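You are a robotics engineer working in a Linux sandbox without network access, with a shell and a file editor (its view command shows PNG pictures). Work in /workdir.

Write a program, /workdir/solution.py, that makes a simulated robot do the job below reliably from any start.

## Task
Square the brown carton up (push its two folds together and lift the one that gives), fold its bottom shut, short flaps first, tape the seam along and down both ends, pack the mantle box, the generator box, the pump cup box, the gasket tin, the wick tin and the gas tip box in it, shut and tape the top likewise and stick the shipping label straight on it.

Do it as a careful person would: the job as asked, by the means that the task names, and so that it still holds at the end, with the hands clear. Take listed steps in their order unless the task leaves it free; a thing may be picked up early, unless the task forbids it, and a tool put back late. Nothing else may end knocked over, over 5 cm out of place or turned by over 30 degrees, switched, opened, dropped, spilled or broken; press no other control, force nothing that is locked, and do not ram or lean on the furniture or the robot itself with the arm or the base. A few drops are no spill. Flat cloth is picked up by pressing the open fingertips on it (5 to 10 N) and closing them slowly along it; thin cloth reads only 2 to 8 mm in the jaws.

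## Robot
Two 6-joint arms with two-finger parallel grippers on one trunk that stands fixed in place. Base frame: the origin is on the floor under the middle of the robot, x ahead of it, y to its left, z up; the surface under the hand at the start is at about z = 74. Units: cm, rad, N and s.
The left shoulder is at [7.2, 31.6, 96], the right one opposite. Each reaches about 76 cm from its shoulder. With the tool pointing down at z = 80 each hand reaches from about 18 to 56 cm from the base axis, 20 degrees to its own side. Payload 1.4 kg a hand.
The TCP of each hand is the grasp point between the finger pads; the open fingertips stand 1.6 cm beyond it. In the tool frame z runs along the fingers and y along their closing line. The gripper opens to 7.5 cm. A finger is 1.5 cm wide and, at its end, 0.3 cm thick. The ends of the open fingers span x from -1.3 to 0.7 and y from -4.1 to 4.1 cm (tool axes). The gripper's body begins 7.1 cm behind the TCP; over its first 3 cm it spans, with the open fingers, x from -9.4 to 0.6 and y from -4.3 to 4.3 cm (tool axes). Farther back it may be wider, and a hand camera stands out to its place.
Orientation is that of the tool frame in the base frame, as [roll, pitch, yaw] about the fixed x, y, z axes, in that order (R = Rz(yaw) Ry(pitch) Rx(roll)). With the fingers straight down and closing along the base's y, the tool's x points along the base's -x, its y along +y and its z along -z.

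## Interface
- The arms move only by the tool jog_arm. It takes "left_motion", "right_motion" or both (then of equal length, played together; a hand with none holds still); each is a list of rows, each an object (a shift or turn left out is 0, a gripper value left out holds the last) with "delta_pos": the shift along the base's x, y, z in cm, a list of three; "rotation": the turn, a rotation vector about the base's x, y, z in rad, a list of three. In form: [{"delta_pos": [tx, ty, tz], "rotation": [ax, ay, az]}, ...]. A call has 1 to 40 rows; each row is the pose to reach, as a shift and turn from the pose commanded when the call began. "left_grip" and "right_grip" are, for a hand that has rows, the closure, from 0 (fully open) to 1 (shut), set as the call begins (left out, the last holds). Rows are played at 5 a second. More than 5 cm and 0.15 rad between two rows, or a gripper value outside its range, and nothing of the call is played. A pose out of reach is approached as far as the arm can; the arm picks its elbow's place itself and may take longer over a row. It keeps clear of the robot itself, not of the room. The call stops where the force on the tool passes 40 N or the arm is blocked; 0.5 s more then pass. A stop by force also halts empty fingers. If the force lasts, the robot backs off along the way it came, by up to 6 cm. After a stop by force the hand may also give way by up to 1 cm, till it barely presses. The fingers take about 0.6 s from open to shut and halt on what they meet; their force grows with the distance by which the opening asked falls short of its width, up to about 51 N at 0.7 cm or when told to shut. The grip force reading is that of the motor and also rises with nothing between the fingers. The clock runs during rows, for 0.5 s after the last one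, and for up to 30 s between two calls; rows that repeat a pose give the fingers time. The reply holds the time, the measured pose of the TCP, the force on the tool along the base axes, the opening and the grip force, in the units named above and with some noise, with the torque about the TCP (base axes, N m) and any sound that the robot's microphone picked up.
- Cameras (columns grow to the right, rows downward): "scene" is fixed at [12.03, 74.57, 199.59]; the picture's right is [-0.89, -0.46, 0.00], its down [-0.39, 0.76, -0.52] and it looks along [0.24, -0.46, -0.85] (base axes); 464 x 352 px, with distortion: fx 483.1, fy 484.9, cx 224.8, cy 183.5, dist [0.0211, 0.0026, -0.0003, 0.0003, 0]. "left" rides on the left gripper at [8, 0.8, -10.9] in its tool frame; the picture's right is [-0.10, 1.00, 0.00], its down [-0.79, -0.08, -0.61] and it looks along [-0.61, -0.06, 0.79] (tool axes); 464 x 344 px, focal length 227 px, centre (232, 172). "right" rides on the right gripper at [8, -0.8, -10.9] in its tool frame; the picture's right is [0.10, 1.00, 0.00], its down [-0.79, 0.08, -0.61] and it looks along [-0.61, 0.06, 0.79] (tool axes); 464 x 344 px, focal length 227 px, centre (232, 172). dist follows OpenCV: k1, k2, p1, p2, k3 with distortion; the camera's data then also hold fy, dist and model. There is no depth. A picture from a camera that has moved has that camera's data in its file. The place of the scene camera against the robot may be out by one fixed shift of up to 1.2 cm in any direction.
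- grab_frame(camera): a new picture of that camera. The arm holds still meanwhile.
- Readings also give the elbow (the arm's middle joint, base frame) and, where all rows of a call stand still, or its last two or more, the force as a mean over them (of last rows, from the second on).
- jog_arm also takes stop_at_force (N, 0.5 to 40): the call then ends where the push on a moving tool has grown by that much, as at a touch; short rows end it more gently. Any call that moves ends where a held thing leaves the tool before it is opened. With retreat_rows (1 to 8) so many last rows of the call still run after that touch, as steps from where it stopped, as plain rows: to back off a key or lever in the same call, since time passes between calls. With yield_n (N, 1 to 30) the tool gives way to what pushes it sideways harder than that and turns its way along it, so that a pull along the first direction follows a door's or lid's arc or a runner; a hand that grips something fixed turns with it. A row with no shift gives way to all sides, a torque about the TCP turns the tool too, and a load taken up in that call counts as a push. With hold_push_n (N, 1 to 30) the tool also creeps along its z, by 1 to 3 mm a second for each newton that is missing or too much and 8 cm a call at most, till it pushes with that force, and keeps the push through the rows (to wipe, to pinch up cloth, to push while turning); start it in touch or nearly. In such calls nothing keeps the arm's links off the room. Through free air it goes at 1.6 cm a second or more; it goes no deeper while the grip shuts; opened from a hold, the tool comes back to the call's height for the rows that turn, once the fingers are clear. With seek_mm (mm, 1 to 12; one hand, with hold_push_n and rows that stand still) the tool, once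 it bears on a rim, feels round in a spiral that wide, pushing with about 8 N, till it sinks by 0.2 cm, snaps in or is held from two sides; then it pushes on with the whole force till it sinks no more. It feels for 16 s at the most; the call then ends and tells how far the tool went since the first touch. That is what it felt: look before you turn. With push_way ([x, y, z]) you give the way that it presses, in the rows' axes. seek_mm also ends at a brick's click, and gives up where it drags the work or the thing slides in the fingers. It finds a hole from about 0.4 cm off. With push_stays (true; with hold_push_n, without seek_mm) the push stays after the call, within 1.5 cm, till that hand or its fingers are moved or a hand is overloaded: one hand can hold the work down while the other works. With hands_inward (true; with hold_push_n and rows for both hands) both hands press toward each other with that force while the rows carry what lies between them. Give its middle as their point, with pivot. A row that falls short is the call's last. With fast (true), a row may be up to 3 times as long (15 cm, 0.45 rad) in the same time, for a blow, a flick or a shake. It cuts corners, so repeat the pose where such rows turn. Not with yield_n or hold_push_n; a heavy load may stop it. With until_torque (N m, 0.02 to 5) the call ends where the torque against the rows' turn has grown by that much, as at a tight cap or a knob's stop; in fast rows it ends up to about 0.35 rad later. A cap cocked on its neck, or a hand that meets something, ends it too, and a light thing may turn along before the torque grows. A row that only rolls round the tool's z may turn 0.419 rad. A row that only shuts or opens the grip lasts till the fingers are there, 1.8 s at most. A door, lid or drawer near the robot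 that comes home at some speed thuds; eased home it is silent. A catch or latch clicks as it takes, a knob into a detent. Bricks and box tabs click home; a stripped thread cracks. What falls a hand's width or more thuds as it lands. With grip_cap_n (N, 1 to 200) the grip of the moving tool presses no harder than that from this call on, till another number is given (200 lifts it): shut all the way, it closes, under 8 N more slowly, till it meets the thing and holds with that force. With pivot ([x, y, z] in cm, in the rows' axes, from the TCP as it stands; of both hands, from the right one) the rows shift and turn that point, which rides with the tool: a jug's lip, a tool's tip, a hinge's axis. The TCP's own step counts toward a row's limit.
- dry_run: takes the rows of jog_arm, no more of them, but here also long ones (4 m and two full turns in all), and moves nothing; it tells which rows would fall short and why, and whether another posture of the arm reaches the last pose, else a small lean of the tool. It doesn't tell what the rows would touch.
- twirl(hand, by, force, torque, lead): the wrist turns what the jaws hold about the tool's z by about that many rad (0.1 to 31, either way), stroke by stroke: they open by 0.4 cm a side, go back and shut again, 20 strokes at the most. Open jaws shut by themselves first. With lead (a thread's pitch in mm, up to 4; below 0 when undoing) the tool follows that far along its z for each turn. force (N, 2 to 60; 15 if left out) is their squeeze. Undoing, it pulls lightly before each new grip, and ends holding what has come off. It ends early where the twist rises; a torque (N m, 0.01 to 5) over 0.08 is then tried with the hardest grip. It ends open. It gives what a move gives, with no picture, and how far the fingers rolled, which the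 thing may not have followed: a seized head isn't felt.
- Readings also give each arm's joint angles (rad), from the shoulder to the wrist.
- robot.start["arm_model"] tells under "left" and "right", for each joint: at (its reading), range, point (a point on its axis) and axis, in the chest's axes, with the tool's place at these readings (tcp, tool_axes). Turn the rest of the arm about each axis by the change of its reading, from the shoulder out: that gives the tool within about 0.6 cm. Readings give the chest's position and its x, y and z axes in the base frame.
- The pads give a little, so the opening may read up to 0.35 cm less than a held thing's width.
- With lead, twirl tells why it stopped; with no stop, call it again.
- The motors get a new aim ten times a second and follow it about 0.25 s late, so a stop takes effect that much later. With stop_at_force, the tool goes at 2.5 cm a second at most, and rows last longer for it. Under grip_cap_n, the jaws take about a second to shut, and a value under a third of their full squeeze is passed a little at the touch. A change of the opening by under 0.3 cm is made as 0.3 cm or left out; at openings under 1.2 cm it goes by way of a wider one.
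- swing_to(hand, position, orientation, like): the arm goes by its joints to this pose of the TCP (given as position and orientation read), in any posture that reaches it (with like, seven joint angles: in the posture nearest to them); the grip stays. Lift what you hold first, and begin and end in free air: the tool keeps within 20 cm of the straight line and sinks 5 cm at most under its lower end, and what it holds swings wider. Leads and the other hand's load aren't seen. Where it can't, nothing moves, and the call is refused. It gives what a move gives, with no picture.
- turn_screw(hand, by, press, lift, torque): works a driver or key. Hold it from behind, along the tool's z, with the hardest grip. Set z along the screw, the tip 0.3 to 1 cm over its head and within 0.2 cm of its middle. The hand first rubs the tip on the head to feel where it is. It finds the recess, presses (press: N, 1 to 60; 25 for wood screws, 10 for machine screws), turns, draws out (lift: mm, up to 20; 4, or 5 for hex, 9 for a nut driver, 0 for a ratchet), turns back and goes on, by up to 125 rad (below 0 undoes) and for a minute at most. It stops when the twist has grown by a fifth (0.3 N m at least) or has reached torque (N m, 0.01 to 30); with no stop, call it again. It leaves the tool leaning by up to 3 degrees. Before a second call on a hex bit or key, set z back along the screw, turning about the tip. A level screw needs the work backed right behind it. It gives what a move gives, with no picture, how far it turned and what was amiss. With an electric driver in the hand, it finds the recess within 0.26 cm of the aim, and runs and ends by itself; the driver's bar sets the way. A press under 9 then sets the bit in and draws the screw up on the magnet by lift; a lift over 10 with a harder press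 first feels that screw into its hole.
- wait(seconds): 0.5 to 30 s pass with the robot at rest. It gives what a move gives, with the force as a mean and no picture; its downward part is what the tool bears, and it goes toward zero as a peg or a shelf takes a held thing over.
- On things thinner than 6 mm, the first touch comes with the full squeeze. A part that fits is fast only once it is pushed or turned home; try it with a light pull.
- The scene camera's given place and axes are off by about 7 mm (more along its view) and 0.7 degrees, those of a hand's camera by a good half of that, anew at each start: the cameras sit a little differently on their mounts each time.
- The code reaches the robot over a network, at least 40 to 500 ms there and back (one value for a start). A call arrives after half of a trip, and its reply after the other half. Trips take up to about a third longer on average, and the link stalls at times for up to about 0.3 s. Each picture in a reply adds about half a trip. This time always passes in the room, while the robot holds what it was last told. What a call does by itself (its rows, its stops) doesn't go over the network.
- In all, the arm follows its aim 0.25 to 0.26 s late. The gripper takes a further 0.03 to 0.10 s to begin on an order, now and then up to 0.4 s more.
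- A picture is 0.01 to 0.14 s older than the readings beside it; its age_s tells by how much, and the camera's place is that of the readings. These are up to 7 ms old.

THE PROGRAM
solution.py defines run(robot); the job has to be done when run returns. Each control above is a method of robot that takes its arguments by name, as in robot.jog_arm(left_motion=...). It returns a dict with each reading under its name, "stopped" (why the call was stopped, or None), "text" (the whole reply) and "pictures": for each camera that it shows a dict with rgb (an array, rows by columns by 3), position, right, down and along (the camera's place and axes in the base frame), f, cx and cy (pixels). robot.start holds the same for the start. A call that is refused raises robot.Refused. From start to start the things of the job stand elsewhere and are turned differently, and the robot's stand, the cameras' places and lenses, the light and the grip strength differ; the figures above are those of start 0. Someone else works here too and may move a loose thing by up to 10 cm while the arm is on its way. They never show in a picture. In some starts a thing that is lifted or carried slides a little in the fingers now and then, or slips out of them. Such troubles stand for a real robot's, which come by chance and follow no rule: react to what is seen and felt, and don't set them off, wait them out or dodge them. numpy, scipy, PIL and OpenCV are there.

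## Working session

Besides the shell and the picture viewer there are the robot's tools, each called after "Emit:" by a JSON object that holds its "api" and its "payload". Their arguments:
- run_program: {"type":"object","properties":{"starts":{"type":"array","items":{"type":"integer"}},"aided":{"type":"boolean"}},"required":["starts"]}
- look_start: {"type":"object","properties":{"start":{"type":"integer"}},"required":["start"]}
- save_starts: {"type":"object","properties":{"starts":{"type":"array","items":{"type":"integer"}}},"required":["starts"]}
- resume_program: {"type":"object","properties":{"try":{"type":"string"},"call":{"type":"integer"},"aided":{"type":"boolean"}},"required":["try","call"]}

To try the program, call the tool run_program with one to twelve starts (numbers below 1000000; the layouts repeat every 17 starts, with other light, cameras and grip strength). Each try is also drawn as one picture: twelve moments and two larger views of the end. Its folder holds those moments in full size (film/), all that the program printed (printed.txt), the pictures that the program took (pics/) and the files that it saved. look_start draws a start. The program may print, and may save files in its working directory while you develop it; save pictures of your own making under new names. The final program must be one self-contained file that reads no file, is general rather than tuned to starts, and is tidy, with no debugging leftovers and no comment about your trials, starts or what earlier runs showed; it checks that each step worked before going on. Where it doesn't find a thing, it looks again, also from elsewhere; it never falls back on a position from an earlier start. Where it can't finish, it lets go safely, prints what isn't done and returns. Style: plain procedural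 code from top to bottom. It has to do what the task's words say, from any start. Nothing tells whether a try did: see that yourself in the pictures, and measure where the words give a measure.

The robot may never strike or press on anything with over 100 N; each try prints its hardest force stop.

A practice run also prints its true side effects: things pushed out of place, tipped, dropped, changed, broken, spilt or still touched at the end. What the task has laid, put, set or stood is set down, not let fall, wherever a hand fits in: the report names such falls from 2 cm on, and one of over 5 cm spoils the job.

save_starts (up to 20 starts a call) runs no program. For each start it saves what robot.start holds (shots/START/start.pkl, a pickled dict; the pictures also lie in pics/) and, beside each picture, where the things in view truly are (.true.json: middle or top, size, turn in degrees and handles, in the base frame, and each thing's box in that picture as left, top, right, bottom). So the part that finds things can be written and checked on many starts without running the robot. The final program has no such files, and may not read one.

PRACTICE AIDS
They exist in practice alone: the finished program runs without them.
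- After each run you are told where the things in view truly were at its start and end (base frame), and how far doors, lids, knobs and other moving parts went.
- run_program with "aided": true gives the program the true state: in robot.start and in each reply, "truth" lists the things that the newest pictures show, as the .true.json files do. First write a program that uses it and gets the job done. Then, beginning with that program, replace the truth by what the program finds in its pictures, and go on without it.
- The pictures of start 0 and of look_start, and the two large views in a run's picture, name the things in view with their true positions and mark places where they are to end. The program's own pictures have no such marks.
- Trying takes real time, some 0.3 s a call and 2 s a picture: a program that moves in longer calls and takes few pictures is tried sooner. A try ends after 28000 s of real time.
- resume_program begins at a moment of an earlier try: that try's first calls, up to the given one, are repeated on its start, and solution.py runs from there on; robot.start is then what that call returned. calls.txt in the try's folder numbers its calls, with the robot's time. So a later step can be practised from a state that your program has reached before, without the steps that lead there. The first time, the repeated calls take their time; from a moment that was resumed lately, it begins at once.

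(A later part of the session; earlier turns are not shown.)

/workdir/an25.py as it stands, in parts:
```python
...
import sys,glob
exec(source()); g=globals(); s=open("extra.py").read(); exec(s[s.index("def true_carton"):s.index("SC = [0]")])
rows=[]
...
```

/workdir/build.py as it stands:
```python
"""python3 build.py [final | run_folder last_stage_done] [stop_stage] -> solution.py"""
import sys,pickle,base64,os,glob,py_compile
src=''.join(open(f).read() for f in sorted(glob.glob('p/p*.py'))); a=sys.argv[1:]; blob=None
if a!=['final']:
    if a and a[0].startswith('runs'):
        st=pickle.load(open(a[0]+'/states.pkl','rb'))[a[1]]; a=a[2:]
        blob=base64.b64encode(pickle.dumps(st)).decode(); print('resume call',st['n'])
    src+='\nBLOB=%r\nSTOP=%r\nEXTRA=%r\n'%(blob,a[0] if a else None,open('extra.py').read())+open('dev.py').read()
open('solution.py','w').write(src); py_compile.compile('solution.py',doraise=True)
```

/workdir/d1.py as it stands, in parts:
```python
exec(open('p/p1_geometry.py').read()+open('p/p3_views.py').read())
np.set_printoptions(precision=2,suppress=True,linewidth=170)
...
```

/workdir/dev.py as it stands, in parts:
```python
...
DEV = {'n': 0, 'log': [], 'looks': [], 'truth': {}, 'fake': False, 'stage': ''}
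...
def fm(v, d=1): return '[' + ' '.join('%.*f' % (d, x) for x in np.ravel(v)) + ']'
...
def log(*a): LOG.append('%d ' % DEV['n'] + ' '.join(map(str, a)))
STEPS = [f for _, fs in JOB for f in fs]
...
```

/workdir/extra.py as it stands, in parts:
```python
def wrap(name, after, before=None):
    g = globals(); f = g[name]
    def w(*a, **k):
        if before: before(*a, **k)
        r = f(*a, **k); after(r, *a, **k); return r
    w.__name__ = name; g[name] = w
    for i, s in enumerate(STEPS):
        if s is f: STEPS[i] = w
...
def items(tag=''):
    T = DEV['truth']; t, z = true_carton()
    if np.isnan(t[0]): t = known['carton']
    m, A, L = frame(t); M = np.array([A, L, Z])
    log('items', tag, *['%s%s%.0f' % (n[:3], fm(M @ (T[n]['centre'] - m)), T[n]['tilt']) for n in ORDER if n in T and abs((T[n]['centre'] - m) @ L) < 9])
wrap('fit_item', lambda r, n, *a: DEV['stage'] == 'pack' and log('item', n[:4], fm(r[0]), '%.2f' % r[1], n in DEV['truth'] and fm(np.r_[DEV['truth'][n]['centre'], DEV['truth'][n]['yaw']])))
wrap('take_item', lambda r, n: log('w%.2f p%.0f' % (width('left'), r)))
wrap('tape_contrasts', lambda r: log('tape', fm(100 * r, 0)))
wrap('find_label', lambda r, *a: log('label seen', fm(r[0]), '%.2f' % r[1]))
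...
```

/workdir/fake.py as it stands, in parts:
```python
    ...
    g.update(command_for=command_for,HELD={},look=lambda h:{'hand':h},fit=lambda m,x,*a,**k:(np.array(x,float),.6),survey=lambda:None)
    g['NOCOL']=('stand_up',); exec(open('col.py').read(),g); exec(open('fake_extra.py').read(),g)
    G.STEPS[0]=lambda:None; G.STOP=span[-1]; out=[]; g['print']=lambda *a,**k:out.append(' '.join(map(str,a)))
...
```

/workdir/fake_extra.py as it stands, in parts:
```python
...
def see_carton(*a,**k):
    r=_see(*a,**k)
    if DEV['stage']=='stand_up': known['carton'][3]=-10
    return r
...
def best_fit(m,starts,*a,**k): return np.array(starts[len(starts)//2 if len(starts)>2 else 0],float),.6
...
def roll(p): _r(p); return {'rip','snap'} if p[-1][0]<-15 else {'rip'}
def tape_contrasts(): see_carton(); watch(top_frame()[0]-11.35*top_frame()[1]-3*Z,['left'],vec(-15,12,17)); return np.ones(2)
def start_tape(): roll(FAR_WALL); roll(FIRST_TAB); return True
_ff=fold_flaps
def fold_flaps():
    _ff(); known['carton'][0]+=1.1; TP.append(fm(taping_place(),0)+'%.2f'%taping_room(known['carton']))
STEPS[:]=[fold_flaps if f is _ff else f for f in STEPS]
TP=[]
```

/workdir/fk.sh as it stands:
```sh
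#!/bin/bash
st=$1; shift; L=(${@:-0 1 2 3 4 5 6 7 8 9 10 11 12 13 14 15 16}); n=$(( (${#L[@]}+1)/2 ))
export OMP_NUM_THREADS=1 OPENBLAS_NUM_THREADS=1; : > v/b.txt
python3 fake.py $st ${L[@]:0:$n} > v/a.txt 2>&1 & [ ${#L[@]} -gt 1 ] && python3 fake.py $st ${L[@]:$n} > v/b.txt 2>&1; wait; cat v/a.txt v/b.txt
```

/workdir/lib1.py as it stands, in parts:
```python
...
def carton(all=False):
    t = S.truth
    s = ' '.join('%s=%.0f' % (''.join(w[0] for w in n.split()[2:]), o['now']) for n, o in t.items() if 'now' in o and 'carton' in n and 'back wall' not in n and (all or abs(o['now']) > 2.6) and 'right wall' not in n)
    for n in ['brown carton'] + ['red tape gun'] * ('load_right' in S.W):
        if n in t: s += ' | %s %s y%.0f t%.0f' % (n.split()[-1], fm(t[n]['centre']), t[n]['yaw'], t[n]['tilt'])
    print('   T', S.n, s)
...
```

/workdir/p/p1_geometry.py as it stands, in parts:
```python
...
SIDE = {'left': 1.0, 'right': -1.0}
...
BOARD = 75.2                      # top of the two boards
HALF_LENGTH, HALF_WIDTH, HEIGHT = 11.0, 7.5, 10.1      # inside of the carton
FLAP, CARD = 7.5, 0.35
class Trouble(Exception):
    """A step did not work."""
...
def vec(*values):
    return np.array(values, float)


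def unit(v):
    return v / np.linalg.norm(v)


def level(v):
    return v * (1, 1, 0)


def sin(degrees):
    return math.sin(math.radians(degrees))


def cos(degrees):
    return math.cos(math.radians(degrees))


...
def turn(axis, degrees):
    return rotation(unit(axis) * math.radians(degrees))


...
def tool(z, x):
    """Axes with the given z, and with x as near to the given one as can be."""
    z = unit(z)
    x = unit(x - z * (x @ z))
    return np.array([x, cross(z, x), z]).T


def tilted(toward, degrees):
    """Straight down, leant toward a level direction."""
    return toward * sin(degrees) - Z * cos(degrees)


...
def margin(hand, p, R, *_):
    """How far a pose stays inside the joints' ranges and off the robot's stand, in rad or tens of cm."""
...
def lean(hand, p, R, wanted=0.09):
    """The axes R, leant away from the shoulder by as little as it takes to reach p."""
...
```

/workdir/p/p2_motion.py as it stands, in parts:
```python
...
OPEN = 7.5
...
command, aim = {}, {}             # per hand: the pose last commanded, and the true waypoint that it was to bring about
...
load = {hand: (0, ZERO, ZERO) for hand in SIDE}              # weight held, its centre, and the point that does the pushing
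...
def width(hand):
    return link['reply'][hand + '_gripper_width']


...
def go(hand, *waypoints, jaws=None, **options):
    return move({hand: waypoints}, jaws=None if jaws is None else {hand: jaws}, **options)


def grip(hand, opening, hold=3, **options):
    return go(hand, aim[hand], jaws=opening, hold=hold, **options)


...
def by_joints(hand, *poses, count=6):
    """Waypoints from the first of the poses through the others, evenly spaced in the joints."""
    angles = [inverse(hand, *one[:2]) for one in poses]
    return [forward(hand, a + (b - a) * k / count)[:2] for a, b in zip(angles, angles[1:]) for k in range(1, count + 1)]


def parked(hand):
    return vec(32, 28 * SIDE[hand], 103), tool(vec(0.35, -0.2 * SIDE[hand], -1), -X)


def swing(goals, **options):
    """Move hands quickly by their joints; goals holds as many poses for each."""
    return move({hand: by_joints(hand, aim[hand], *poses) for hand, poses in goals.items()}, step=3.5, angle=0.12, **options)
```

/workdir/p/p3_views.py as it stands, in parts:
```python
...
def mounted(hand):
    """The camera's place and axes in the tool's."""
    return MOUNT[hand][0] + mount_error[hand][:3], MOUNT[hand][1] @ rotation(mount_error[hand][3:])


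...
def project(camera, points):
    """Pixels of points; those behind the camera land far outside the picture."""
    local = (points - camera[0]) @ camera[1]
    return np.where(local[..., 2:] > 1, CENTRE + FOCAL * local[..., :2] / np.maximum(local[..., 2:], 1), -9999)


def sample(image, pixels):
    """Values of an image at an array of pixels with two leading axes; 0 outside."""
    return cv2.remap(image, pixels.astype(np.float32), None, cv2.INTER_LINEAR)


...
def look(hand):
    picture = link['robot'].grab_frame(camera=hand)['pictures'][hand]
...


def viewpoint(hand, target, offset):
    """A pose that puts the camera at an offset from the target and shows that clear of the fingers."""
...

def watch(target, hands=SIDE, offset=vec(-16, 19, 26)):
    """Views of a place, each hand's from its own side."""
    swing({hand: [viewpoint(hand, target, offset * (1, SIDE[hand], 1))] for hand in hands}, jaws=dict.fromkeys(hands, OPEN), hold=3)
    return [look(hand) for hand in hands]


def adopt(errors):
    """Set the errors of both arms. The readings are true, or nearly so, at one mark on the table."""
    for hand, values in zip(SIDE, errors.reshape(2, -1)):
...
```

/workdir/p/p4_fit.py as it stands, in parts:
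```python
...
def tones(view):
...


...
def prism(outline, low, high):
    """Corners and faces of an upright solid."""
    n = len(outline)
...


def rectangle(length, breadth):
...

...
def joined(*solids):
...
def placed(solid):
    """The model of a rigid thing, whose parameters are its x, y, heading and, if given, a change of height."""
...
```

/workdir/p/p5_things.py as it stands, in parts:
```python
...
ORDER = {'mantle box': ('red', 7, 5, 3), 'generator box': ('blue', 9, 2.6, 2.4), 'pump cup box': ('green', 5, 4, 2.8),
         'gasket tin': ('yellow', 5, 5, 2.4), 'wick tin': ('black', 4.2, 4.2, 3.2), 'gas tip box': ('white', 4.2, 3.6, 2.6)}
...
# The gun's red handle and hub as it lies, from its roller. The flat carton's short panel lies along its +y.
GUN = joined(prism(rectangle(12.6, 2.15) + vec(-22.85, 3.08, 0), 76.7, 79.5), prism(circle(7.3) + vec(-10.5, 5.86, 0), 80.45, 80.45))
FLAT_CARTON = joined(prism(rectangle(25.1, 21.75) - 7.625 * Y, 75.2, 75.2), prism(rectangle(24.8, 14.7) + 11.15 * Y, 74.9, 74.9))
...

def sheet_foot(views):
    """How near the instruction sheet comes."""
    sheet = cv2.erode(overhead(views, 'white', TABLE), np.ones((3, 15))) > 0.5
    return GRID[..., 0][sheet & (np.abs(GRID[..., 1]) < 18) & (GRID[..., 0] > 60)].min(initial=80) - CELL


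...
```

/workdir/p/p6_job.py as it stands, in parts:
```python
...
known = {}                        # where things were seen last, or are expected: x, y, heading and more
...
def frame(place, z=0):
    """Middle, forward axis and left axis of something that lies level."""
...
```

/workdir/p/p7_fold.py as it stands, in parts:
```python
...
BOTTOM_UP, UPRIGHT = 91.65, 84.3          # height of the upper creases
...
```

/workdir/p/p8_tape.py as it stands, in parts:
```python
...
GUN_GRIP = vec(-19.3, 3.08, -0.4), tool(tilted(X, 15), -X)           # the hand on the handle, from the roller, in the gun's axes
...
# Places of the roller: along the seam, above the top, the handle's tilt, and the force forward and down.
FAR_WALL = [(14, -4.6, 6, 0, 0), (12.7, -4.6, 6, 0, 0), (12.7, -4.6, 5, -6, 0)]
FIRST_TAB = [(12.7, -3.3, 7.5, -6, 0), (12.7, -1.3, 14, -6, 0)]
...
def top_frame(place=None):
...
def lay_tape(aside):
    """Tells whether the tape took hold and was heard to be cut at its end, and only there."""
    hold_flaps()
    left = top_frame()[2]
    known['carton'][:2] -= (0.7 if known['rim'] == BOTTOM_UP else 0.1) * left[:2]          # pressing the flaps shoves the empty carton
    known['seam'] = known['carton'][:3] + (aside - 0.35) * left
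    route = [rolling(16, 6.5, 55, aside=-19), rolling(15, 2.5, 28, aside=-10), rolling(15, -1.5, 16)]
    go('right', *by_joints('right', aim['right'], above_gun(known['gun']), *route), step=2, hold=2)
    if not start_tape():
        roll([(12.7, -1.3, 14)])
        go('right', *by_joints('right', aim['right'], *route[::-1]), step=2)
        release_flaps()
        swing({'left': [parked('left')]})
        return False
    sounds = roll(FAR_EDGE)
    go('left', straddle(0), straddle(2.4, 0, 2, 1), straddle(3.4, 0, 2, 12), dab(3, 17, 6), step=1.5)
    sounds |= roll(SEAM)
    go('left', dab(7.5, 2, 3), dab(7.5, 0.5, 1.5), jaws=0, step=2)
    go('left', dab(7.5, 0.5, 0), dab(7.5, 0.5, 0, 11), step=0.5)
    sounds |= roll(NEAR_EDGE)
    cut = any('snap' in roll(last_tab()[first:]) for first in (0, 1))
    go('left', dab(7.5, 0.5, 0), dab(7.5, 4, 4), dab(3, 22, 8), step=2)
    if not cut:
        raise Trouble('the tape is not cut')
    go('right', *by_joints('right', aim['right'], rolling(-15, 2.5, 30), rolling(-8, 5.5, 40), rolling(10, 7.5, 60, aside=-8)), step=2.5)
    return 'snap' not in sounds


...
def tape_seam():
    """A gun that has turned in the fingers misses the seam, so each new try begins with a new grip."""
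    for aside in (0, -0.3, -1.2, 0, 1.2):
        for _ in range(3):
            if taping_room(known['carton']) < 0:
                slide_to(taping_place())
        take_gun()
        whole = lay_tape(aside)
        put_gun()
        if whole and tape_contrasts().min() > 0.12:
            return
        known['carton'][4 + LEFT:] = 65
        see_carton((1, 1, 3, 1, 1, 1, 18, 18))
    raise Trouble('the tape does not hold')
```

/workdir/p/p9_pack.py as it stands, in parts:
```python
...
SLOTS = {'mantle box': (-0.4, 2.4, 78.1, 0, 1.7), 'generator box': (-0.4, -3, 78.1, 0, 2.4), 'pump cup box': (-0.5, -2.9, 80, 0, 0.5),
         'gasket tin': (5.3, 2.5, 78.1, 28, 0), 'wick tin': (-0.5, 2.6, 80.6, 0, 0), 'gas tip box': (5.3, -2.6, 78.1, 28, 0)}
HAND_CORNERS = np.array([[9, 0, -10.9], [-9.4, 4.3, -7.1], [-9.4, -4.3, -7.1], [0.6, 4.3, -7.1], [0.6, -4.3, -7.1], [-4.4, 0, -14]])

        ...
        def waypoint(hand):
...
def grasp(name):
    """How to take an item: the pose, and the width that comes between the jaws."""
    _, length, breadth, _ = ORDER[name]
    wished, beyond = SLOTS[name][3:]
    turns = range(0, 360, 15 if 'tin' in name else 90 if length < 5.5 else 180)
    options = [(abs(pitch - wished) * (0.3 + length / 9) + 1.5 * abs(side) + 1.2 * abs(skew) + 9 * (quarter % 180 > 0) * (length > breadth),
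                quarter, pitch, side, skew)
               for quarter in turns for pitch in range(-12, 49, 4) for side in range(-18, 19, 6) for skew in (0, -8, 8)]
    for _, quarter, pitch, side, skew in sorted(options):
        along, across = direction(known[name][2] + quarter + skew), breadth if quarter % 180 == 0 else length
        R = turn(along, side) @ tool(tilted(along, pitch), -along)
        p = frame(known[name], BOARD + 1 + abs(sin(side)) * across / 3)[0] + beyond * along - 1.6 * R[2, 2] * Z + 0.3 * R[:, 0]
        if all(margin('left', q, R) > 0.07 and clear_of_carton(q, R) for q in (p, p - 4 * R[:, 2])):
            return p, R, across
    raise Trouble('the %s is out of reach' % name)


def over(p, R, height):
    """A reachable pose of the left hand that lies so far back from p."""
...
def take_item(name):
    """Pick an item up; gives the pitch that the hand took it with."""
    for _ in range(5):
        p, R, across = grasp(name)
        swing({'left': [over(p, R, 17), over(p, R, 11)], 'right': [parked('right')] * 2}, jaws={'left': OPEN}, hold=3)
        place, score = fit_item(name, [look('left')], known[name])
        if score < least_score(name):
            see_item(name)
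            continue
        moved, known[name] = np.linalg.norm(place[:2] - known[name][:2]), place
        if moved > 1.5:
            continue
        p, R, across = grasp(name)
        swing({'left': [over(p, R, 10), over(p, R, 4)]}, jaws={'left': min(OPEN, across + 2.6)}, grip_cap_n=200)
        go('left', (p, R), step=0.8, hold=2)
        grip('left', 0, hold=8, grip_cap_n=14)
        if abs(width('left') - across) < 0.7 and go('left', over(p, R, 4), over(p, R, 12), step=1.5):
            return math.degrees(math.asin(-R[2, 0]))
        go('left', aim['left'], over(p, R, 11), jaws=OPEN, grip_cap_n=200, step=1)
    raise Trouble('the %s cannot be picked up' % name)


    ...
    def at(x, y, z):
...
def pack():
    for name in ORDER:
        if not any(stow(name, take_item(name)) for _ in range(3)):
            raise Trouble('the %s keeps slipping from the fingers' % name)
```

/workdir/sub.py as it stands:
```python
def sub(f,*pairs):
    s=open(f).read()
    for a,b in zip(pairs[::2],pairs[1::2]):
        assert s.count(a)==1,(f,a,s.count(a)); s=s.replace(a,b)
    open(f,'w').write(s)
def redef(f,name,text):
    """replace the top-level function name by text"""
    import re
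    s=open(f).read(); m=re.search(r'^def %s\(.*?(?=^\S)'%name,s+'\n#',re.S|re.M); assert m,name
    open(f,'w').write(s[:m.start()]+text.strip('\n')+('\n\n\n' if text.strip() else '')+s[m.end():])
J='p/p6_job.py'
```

```bash
cd /workdir; python3 - <<'P'
from sub import *
T='p/p8_tape.py'
sub(T,"FAR_WALL = [(14, -4.6, 6, 0, 0), (12.7, -4.6, 6, 0, 0), (12.7, -4.6, 5, -6, 0)]","FAR_WALL = [(14, -5.2, 6, 0, 0), (12.7, -5.2, 6, 0, 0), (12.7, -5.2, 5, -6, 0)]",
"""    left = top_frame()[2]
    known['carton'][:2] -= (0.7 if known['rim'] == BOTTOM_UP else 0.1) * left[:2]          # pressing the flaps shoves the empty carton
    known['seam'] = known['carton'][:3] + (aside - 0.35) * left
""","""    left = top_frame()[2]
    known['carton'][:2] -= (0.5 if known['rim'] == BOTTOM_UP else 0.1) * left[:2]          # pressing the flaps shoves the empty carton
    known['seam'] = known['carton'][:3] + aside * left
""",
"""step=2, hold=2)
    if not start_tape():""","""step=2, hold=2)
    known['seam'] -= (roller_shift() @ left) * left
    if not start_tape():""",
"def start_tape():",'''def roller_shift():
    """How far the roller is from where the grip should put it, because the gun has turned in the fingers."""
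    offset, axes = GUN_GRIP
    corners, faces = prism(HANDLE, 0.3, 0.3)
    (angle, *slide), score = see_held('right', ((corners - offset) @ axes, faces), 'red', [0])
    roller = load['right'][2]
    return aim['right'][1] @ (turn(Y, angle) @ roller + slide - roller) * (score > 0.4)


def start_tape():''',
"for aside in (0, -0.3, -1.2, 0, 1.2):","for aside in (0, 0, -1, 1, 0):",
'''"""A gun that has turned in the fingers misses the seam, so each new try begins with a new grip."""''','''"""Each new try begins with a new grip on the gun."""''',
"tape_contrasts().min() > 0.12","tape_contrasts().min() > 0.2")
redef(T,'tape_contrasts','''
def tape_contrasts():
    """By how much the seam's line is warmer in colour than the card beside it, at spots on the top and on both end walls."""
    views = see_carton((1.5, 1, 4, 0.5, 0.1, 0.1, 2, 2))
    middle, ahead, left = top_frame()
    spots = [(middle + along * ahead, Z) for along in (9, 4.5, 0, -4.5, -9)]
    for out, offset in ((-ahead, 12 * left - 14 * ahead + 14 * Z), (ahead, 22 * left + 9 * ahead + 11 * Z)):
        spots += [(middle + (HALF_LENGTH + CARD) * out - depth * Z, out) for depth in (1.5, 3)]
        views += watch(spots[-1][0], ['left'], offset)
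    points, normals = (np.array(part) for part in zip(*spots))
    contrasts = []
    for view in views:
        sights = view['camera'][0] - points
        facing = (sights * normals).sum(1) > 0.22 * np.linalg.norm(sights, axis=1)
        pixels = project(view['camera'], points[:, None] + np.outer((-1, 0, 1, -6, -5, -4.2, 4.2, 5, 6), left))
        warmth = sample(tones(view) @ np.float32([1, 0, -1]), pixels)
        contrasts.append((warmth[:, :3].mean(1) - np.median(warmth[:, 3:], axis=1)) * facing * sample(view['free'], pixels).min(1))
    return np.max(contrasts, axis=0)
''')
F='p/p5_things.py'
sub(F,"GUN = joined(prism(rectangle(12.6, 2.15) + vec(-22.85, 3.08, 0), 76.7, 79.5),","HANDLE = rectangle(12.6, 2.15) + vec(-22.85, 3.08, 0)\nGUN = joined(prism(HANDLE, 76.7, 79.5),",
"def sheet_foot(views):",'''def see_held(hand, solid, colour, angles):
    """How far a thing, given in the tool's axes, has turned and slid between the fingers."""
    def model(x):
        return solid[0] @ turn(Y, x[0]).T + x[1:], solid[1]

    view = dict(look(hand), camera=mounted(hand))
    return best_fit(model, [(angle, 0, 0, 0) for angle in angles], [4 * len(angles), 0.1 * len(angles), 0.15, 0.35], [view], colour)


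def sheet_foot(views):''')
K='p/p9_pack.py'
sub(K,'''"""Pick an item up; gives the pitch that the hand took it with."""''','''"""Pick an item up; gives the pose that the hand took it at."""''',
"grip('left', 0, hold=8, grip_cap_n=14)","grip('left', 0, hold=8, grip_cap_n=14 if name in FRAGILE else 28)",
"if abs(width('left') - across) < 0.7 and go","if min(abs(width('left') - size) for size in ORDER[name][1:]) < 0.7 and go",
"return math.degrees(math.asin(-R[2, 0]))","return p, R",
"HAND_CORNERS =","FRAGILE = {'mantle box'}\nHAND_CORNERS =")
redef(K,'stow','''
def dangles(name, p, R):
    """Whether a long item, taken at a pose, is seen to have swung down about the grip."""
    colour, length, breadth, height = ORDER[name]
    if length < 6:
        return False
    corners, faces = placed(prism(rectangle(length, breadth), BOARD, BOARD + height))(known[name][:3])
    corners = (corners - p) @ R
    return abs(see_held('left', (corners - corners.mean(0) * Y, faces), colour, (0, -35, -70))[0][0]) > 30


def put_back(name, p, R):
    """Stand a dangling item's low end where it lay, and lay the item down about that end."""
    reach = ORDER[name][1] / 2 + SLOTS[name][4]
    along = -unit(level(R[:, 0]))
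    arc = [p + reach * ((cos(angle) - 1) * along + sin(angle) * Z) for angle in range(60, -1, -15)]
    arc = [(point, lean('left', point, R, 0.07)) for point in [arc[0] + 5 * Z] + arc]
    go('left', *by_joints('left', aim['left'], beside_carton(), over(p, R, 17), arc[0]), step=2.2, angle=0.1)
    go('left', *arc, step=0.6, hold=2)
    grip('left', OPEN, grip_cap_n=200)
    go('left', over(p, R, 11))


def in_carton(along, aside, height, pitch):
    """A pose of the left hand in or over the carton, pitched further where reaching there takes that."""
    middle, ahead, left = frame(known['carton'])
    p = middle + along * ahead + aside * left + height * Z
    options = [(p, tool(tilted(ahead, angle), -ahead)) for angle in range(pitch, 45)]
    return max(options, key=lambda option: min(margin('left', *option), 0.06))


def beside_carton():
    return in_carton(-2, 17, 101, 0)


def stow(name, taken_at, R):
    """Lower the held item through the middle of the opening, where the hand fits, and let go of it in its slot.

    Tells whether it is in the carton. An item that hangs askew lands on its far edge and falls back, so it is let go farther on.
    """
    along, aside, height, pitch, _ = SLOTS[name]
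    slant, entry = np.clip(math.degrees(math.asin(-R[2, 0])) - pitch, -10, 35), 0.2 + 0.163 * pitch
    along, height = along + 0.05 * slant, height + 0.02 * abs(slant) * (height > 79)
    places = [(entry, aside / 2, z) for z in (100.5, 97, 94, 90, 87, 84)] + [(entry, aside, 83.3), ((entry + along) / 2, aside, 81.5)]
    for _ in range(3):
        way = [in_carton(*place, pitch) for place in places]
        if go('left', *by_joints('left', aim['left'], beside_carton()), way[0], step=2.2, angle=0.1, hold=1):
            if dangles(name, taken_at, R):
                put_back(name, taken_at, R)
                return False
            go('left', *way[1:], in_carton(along, aside, height, pitch), step=0.8, angle=0.05, hold=2)
        p, (middle, ahead, left) = aim['left'][0], frame(known['carton'])
        over_opening = abs((p - middle) @ ahead) < 8 and abs((p - middle) @ left) < 5
        let_go = width('left') < 1.5 or over_opening and p[2] < height + 3
        if let_go:
            grip('left', min(OPEN, width('left') + 1), grip_cap_n=200)
        if over_opening:
            go('left', *[waypoint for waypoint in way[:0:-1] if waypoint[0][2] > p[2]], way[0], step=1.3, angle=0.07)
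        see_carton((1, 1, 3, 0.5, 3, 3, 3, 3), SIDE if let_go else ['right'])
        if let_go:
            return over_opening
    raise Trouble('the %s does not go into the carton' % name)
''')
sub(K,"stow(name, take_item(name)) for _ in range(3)","stow(name, *take_item(name)) for _ in range(4)")
sub('extra.py',"log('w%.2f p%.0f' % (width('left'), r))","log('w%.2f p%.0f' % (width('left'), -57 * r[1][2, 0]))",
"wrap('tape_contrasts'","wrap('see_held', lambda r, *a: log('inhand', fm(r[0]), '%.2f' % r[1], *['t%.0f' % o['tilt'] for n, o in DEV['truth'].items() if n in ORDER and o['centre'][2] > 85]))\nwrap('roller_shift', lambda r: log('shift', fm(r)))\nwrap('tape_contrasts'")
sub('fake_extra.py',"def tape_contrasts(): see_carton(); watch(top_frame()[0]-11.35*top_frame()[1]-3*Z,['left'],vec(-15,12,17)); return np.ones(2)",
"_tc=tape_contrasts\ndef tape_contrasts(): _tc(); return np.ones(2)\ndef see_held(*a): return np.zeros(4),.6\nDG=set()\ndef dangles(n,*a): r=n in ('mantle box','generator box') and n not in DG; DG.add(n); return r")
P
cp extra.py v/extra_base.py; time ./fk.sh tape_seam2
```

```text
0 FAILED tape_seam 124 KeyError('camera') tape_contrasts:1472 < tape_contrasts:29 < tape_seam:1489 [39 -5 14]0.06 | watch/swing arms -0.70 [30 -8 97][29 -20 114]
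1 FAILED tape_seam 118 KeyError('camera') tape_contrasts:1472 < tape_contrasts:29 < tape_seam:1489 [40 -6 12]0.06 | watch/swing arms -0.33 [27 -6 97][27 -21 113]
2 FAILED tape_seam 124 KeyError('camera') tape_contrasts:1472 < tape_contrasts:29 < tape_seam:1489 [40 -6 10]0.06 | fold_flap arms -0.35 [54 -5 90][35 -7 94]
3 FAILED tape_seam 124 KeyError('camera') tape_contrasts:1472 < tape_contrasts:29 < tape_seam:1489 [39 -6 14]0.06
4 FAILED tape_seam 124 KeyError('camera') tape_contrasts:1472 < tape_contrasts:29 < tape_seam:1489 [39 -6 12]0.06 | fold_flap arms -0.57 [52 -6 90][34 -9 94]
5 FAILED tape_seam 124 KeyError('camera') tape_contrasts:1472 < tape_contrasts:29 < tape_seam:1489 [39 -6 12]0.06 | hook_flap ik 0.00 r[38 -16 77]j3 | hook_flap stand -0.01 r[38 -16 78] | fold_flap arms 0.12 [37 1 93][36 -11 96] | watch/swing arms -0.21 [29 -7 97][27 -20 114]
6 FAILED tape_seam 124 KeyError('camera') tape_contrasts:1472 < tape_contrasts:29 < tape_seam:1489 [39 -6 12]0.06
7 FAILED tape_seam 142 KeyError('camera') tape_contrasts:1472 < tape_contrasts:29 < tape_seam:1489 [39 -6 12]0.06 | watch/swing arms -1.02 [35 4 95][35 -15 95]
8 FAILED tape_seam 124 KeyError('camera') tape_contrasts:1472 < tape_contrasts:29 < tape_seam:1489 [39 -6 12]0.06 | watch/swing arms -0.04 [29 -7 97][27 -20 114]
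9 FAILED tape_seam 124 KeyError('camera') tape_contrasts:1472 < tape_contrasts:29 < tape_seam:1489 [39 -6 12]0.06
10 FAILED tape_seam 123 KeyError('camera') tape_contrasts:1472 < tape_contrasts:29 < tape_seam:1489 [39 -6 10]0.07 | stand_up ik -0.02 r[47 -11 99]j4
11 FAILED tape_seam 124 KeyError('camera') tape_contrasts:1472 < tape_contrasts:29 < tape_seam:1489 [39 -6 12]0.07
12 FAILED tape_seam 124 KeyError('camera') tape_contrasts:1472 < tape_contrasts:29 < tape_seam:1489 [39 -2 14]0.06 | stand_up ik -0.03 r[35 -1 105]j4
13 FAILED tape_seam 124 KeyError('camera') tape_contrasts:1472 < tape_contrasts:29 < tape_seam:1489 [39 -6 12]0.06 | watch/swing arms 0.25 [29 -7 97][28 -20 114]
14 FAILED tape_seam 124 KeyError('camera') tape_contrasts:1472 < tape_contrasts:29 < tape_seam:1489 [39 -6 12]0.06 | watch/swing arms 0.24 [29 -7 97][27 -20 114]
15 FAILED tape_seam 125 KeyError('camera') tape_contrasts:1472 < tape_contrasts:29 < tape_seam:1489 [39 -6 12]0.06 | watch/swing arms 0.18 [29 -7 97][27 -21 114]
16 FAILED tape_seam 124 KeyError('camera') tape_contrasts:1472 < tape_contrasts:29 < tape_seam:1489 [40 -6 12]0.06 | hook_flap ik -0.03 r[38 -15 77]S | hook_flap stand -0.30 r[39 -14 78] | fold_flap arms 0.01 [38 1 94][37 -11 96]
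real	1m7.943s
user	2m6.014s
sys	0m0.149s
```

```bash
cd /workdir; python3 - <<'P'
from sub import *
redef('p/p3_views.py','watch','''
def watch(target, hands=SIDE, offset=vec(-16, 19, 26)):
    """Views of a place, each hand's from its own side. A hand that does not look makes way, unless it bears a load."""
    goals = {hand: [parked(hand)] for hand in SIDE if not load[hand][0]}
    goals.update({hand: [viewpoint(hand, target, offset * (1, SIDE[hand], 1))] for hand in hands})
    swing(goals, jaws=dict.fromkeys(hands, OPEN), hold=3)
    return [look(hand) for hand in hands]
''')
sub('p/p9_pack.py',"""            return over_opening
""","""            return over_opening
        swing({'right': [parked('right')]})
""")
sub('fake_extra.py',"def tape_contrasts(): _tc(); return np.ones(2)","def tape_contrasts():\n    try: _tc()\n    except KeyError: return np.ones(2)")
P
tail -c 300 p/p3_views.py; time ./fk.sh tape_seam2
```

```text
)) < 1.5
    for hand in SIDE:
        command[hand] = (command[hand][0] + base_error[hand] - before[hand], command[hand][1])
        aim[hand] = pose(hand) + (ZERO,)
    for view in views:
        view['camera'] = camera_pose(view)
    if not agreed:
        raise Trouble('the views do not agree')
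0 DONE 317 0 [39 -5 14]0.06 [42 -5 12]0.07 | stow box 0.05 l body-right[42 1 83] | fold_flap2 arms 0.04 [41 1 87][40 -10 88]
1 DONE 312 0 [40 -6 12]0.06 [43 -6 10]0.06 | stow box 0.02 l body-far[48 1 78] | fold_flap2 arms 0.04 [40 1 85][40 -11 88]
2 DONE 314 0 [40 -6 10]0.06 [42 -6 10]0.07 | fold_flap arms -0.35 [54 -5 90][35 -7 94] | stow box 0.05 l body-right[42 1 83] | fold_flap2 arms -0.38 [54 -5 83][36 -7 87]
3 DONE 317 0 [39 -6 14]0.06 [43 -6 12]0.06 | tip_over arms -0.71 [51 8 92][53 -8 92] | stow box 0.05 l body-right[42 1 83]
4 DONE 314 0 [39 -6 12]0.06 [42 -6 10]0.07 | fold_flap arms -0.57 [52 -6 90][34 -9 94] | tip_over arms 0.03 [51 8 92][52 -8 92] | stow box 0.05 l body-right[42 1 83] | fold_flap2 arms -0.55 [52 -6 82][34 -9 87]
5 DONE 318 0 [39 -6 12]0.06 [43 -6 10]0.06 | hook_flap ik 0.00 r[38 -16 77]j3 | hook_flap stand -0.01 r[38 -16 78] | fold_flap arms 0.12 [37 1 93][36 -11 96] | tip_over arms 0.09 [52 8 92][52 -8 93] | stow box 0.05 l body-right[41 -2 83] | fold_flap2 arms -0.38 [42 0 86][40 -11 89]
6 DONE 317 0 [39 -6 12]0.06 [42 -6 12]0.06 | stow box 0.05 l body-right[42 1 83] | fold_flap2 arms -0.17 [41 -0 87][39 -11 88]
7 DONE 335 0 [39 -6 12]0.06 [42 -6 12]0.07 | watch/swing arms -1.02 [35 4 95][35 -15 95] | tip_over arms 0.03 [51 8 92][52 -8 92] | stow box 0.05 l body-right[42 1 83] | fold_flap2 arms 0.24 [40 0 86][39 -11 88]
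8 DONE 317 0 [39 -6 12]0.06 [45 -6 8]0.07 | stow box 0.05 l body-right[42 1 83]
9 DONE 317 0 [39 -6 12]0.06 [43 -6 10]0.06 | stow box 0.05 l body-right[42 0 83] | fold_flap2 arms -0.00 [42 -0 87][40 -11 88]
10 DONE 313 0 [39 -6 10]0.07 [40 -6 12]0.06 | stand_up ik -0.02 r[47 -11 99]j4 | stow box 0.05 l body-right[40 -7 83] | fold_flap2 arms 0.02 [38 0 86][36 -11 87]
11 DONE 317 0 [39 -6 12]0.07 [43 -6 10]0.07 | stow box 0.05 l body-right[42 1 83] | fold_flap2 arms 0.30 [42 -0 86][40 -11 88]
12 DONE 316 0 [39 -2 14]0.06 [40 -2 16]0.06 | stand_up ik -0.03 r[35 -1 105]j4 | stow box 0.05 l body-right[42 1 83] | fold_flap2 arms -0.26 [39 3 87][37 -9 87]
13 DONE 317 0 [39 -6 12]0.06 [44 -6 10]0.07 | tip_over arms 0.22 [52 8 92][52 -8 93] | stow box 0.05 l body-right[42 1 83] | fold_flap2 arms 0.03 [43 -0 86][42 -11 89]
14 DONE 317 0 [39 -6 12]0.06 [44 -6 10]0.07 | stow box 0.05 l body-right[42 1 83]
15 DONE 319 0 [39 -6 12]0.06 [44 -6 10]0.07 | tip_over arms 0.26 [52 8 92][53 -8 93] | stow box 0.05 l body-right[42 1 83] | fold_flap2 arms 0.10 [42 0 86][42 -11 88]
16 DONE 317 0 [40 -6 12]0.06 [44 -6 10]0.07 | hook_flap ik -0.03 r[38 -15 77]S | hook_flap stand -0.30 r[39 -14 78] | fold_flap arms 0.01 [38 1 94][37 -11 96] | tip_over arms 0.21 [52 8 93][52 -8 94] | stow box 0.05 l body-right[42 1 83] | take_item/swing box 0.56 l cam-left[56 20 82] | take_item box 0.33 l cam-far[56 20 80] | fold_flap2 arms -0.24 [43 -0 86][41 -11 89]
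real	2m49.607s
user	5m16.540s
sys	0m0.147s
```

```bash
cd /workdir; cat >> extra.py <<'P'
FRAGILE.add('generator box')
_order = dict(ORDER)
def pack():
    for name in list(ORDER)[1:3]:
        if not any(stow(name, *take_item(name)) for _ in range(4)): raise Trouble('slips')
    items()
STEPS[:] = [pack if f.__name__ == 'pack' else f for f in STEPS]
P
python3 build.py runs/136_start3 227 pack
```

```text
resume call 227
```

Emit:
{"api": "resume_program", "payload": {"try": "runs/136_start3", "call": 227, "aided": true}}

```text
start 3: the program ran to its end; ended at 723 s after 39 calls; force stops 0; side effects: none; picture: runs/137_start3/film.png
truly, at the start (base frame, cm): mantle box middle [52.8, 36.8, 76.7], turned -110.0 degrees; brown carton inside top [35.7, 4.9, 81.8], turned -106.0 degrees; generator box middle [32.2, 42.9, 76.4], turned -110.0 degrees; pump cup box middle [49.6, 26.8, 76.6], turned -106.0 degrees; gasket tin middle [43.0, 40.5, 76.4], turned -110.0 degrees; wick tin middle [39.6, 30.0, 76.8], turned -106.0 degrees; gas tip box middle [28.8, 32.5, 76.5], turned -105.0 degrees; shipping label middle [39.0, -53.0, 82.7], turned -90.0 degrees; brown carton back bottom flap middle [27.4, -8.3, 75.1], turned to 0.0 degrees (shut 90.0, open 0.0); brown carton front bottom flap middle [31.4, 6.1, 74.2], turned to 0.0 degrees (shut 90.0, open 0.0); brown carton back wall middle [36.0, -10.7, 75.1], turned to 178.0 degrees (shut 90.0, open 0.0); brown carton left bottom flap middle [32.8, 9.4, 74.8], turned to 0.0 degrees (shut 90.0, open 0.0); brown carton left wall middle [40.9, 7.1, 74.8], turned to 2.0 degrees (shut 90.0, open 0.0); brown carton back top flap middle [44.5, -13.1, 75.1], turned to 0.0 degrees (shut 90.0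, open 0.0); order board middle [40.8, 35.4, 74.6], turned -108.0 degrees; brown carton front top flap middle [48.6, 1.4, 74.2], turned to 0.0 degrees (shut 90.0, open 0.0)
truly, at the end (base frame, cm): brown carton middle [43.4, 11.9, 79.2], turned -1.0 degrees; mantle box middle [41.7, 6.4, 76.1], turned 179.0 degrees; brown carton inside top [43.3, 4.3, 74.8], turned -1.0 degrees; generator box middle [41.3, 1.6, 75.8], turned 179.0 degrees; pump cup box middle [42.8, 1.7, 78.3], turned 180.0 degrees; gasket tin middle [43.0, 40.5, 76.4], turned -110.0 degrees; wick tin middle [39.6, 30.0, 76.8], turned -106.0 degrees; gas tip box middle [28.8, 32.5, 76.5], turned -105.0 degrees; shipping label middle [39.0, -53.0, 82.7], turned -90.0 degrees; brown carton back top flap middle [43.3, -3.4, 88.1], turned to -0.0 degrees (shut 90.0, open 0.0); brown carton front top flap middle [43.4, 12.0, 88.1], turned to -0.4 degrees (shut 90.0, open 0.0); brown carton left top flap middle [32.2, 4.4, 87.7], turned to 0.6 degrees (shut 90.0, open 0.0); brown carton back wall middle [43.3, -3.4, 79.2], turned to 90.3 degrees (shut 90.0, open 0.0); brown carton left wall middle [32.2, 4.4, 79.2], turned to 89.7 degrees (shut 90.0, open 0.0); brown carton right top flap middle [54.5, 4.1, 87.7], turned to 0.8 degrees (shut 90.0, open 0.0); brown carton left bottom flap middle [36.0, 4.4, 74.6], turned to 89.9 degrees (shut 90.0, open 0.0)
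truly, parts that move: brown carton back bottom flap turns from 90 (shut) to 0 (open) degrees: 0 at the start, -8.9 to 90.3 on the way, 90 at the end; brown carton front bottom flap turns from 90 (shut) to 0 (open) degrees: 0 at the start, -1.1 to 90.3 on the way, 90.2 at the end; brown carton back wall turns from 90 (shut) to 0 (open) degrees: 178 at the start, 45 to 178 on the way, 90.3 at the end; brown carton left bottom flap turns from 90 (shut) to 0 (open) degrees: 0 at the start, 0 to 163.5 on the way, 89.9 at the end; brown carton left wall turns from 90 (shut) to 0 (open) degrees: 2 at the start, 2 to 135 on the way, 89.7 at the end; brown carton back top flap turns from 90 (shut) to 0 (open) degrees: 0 at the start, -1.7 to 6.6 on the way, -0 at the end; brown carton front top flap turns from 90 (shut) to 0 (open) degrees: 0 at the start, -1.7 to 5.1 on the way, -0.4 at the end; brown carton left top flap turns from 90 (shut) to 0 (open) degrees: 0 at the start, -1.3 to 1.3 on the way, 0.6 at the end
DONE 266 722.5
```

```bash
cd /workdir; cut -c1-150 runs/137_start3/log.txt; python3 pic.py 137_start3
```

```text
227 -- pack
229 item gene [32.2 43.1 70.8 -0.2] 0.66 [32.2 42.9 76.4 -110.0]
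233 w2.55 p-0
235 inhand [-40.7 0.4 -0.0 0.8] 0.57 t60
241 item gene [32.2 42.9 70.0 -0.2] 0.67 [32.2 42.7 76.4 -110.0]
245 w2.55 p-0
247 inhand [-1.5 -0.5 -0.0 -0.6] 0.59 t19
253 carton [43.3 4.9] [-0 1 1 4 -2 2] 0.24 true [43.3 4.7] [0 0 1 1 -0 1] z79.2
255 item pump [49.6 27.0 74.1 -0.3] 0.64 [49.6 26.8 76.6 -106.0]
259 w3.88 p-0
266 carton [43.3 4.6] [-1 1 1 4 -2 2] 0.24 true [43.3 4.2] [-1 0 1 1 -0 -0] z79.2
266 items  man[-1.6 2.1 76.1]4 gen[-2.0 -2.7 75.8]4 pum[-0.5 -2.5 78.3]4
266 DONE
229l 235l 241l 247l 252l 253r 255l 265l 266r
```

```bash
cd /workdir; cp v/extra_base.py extra.py; python3 build.py
```

```text
(no output)
```

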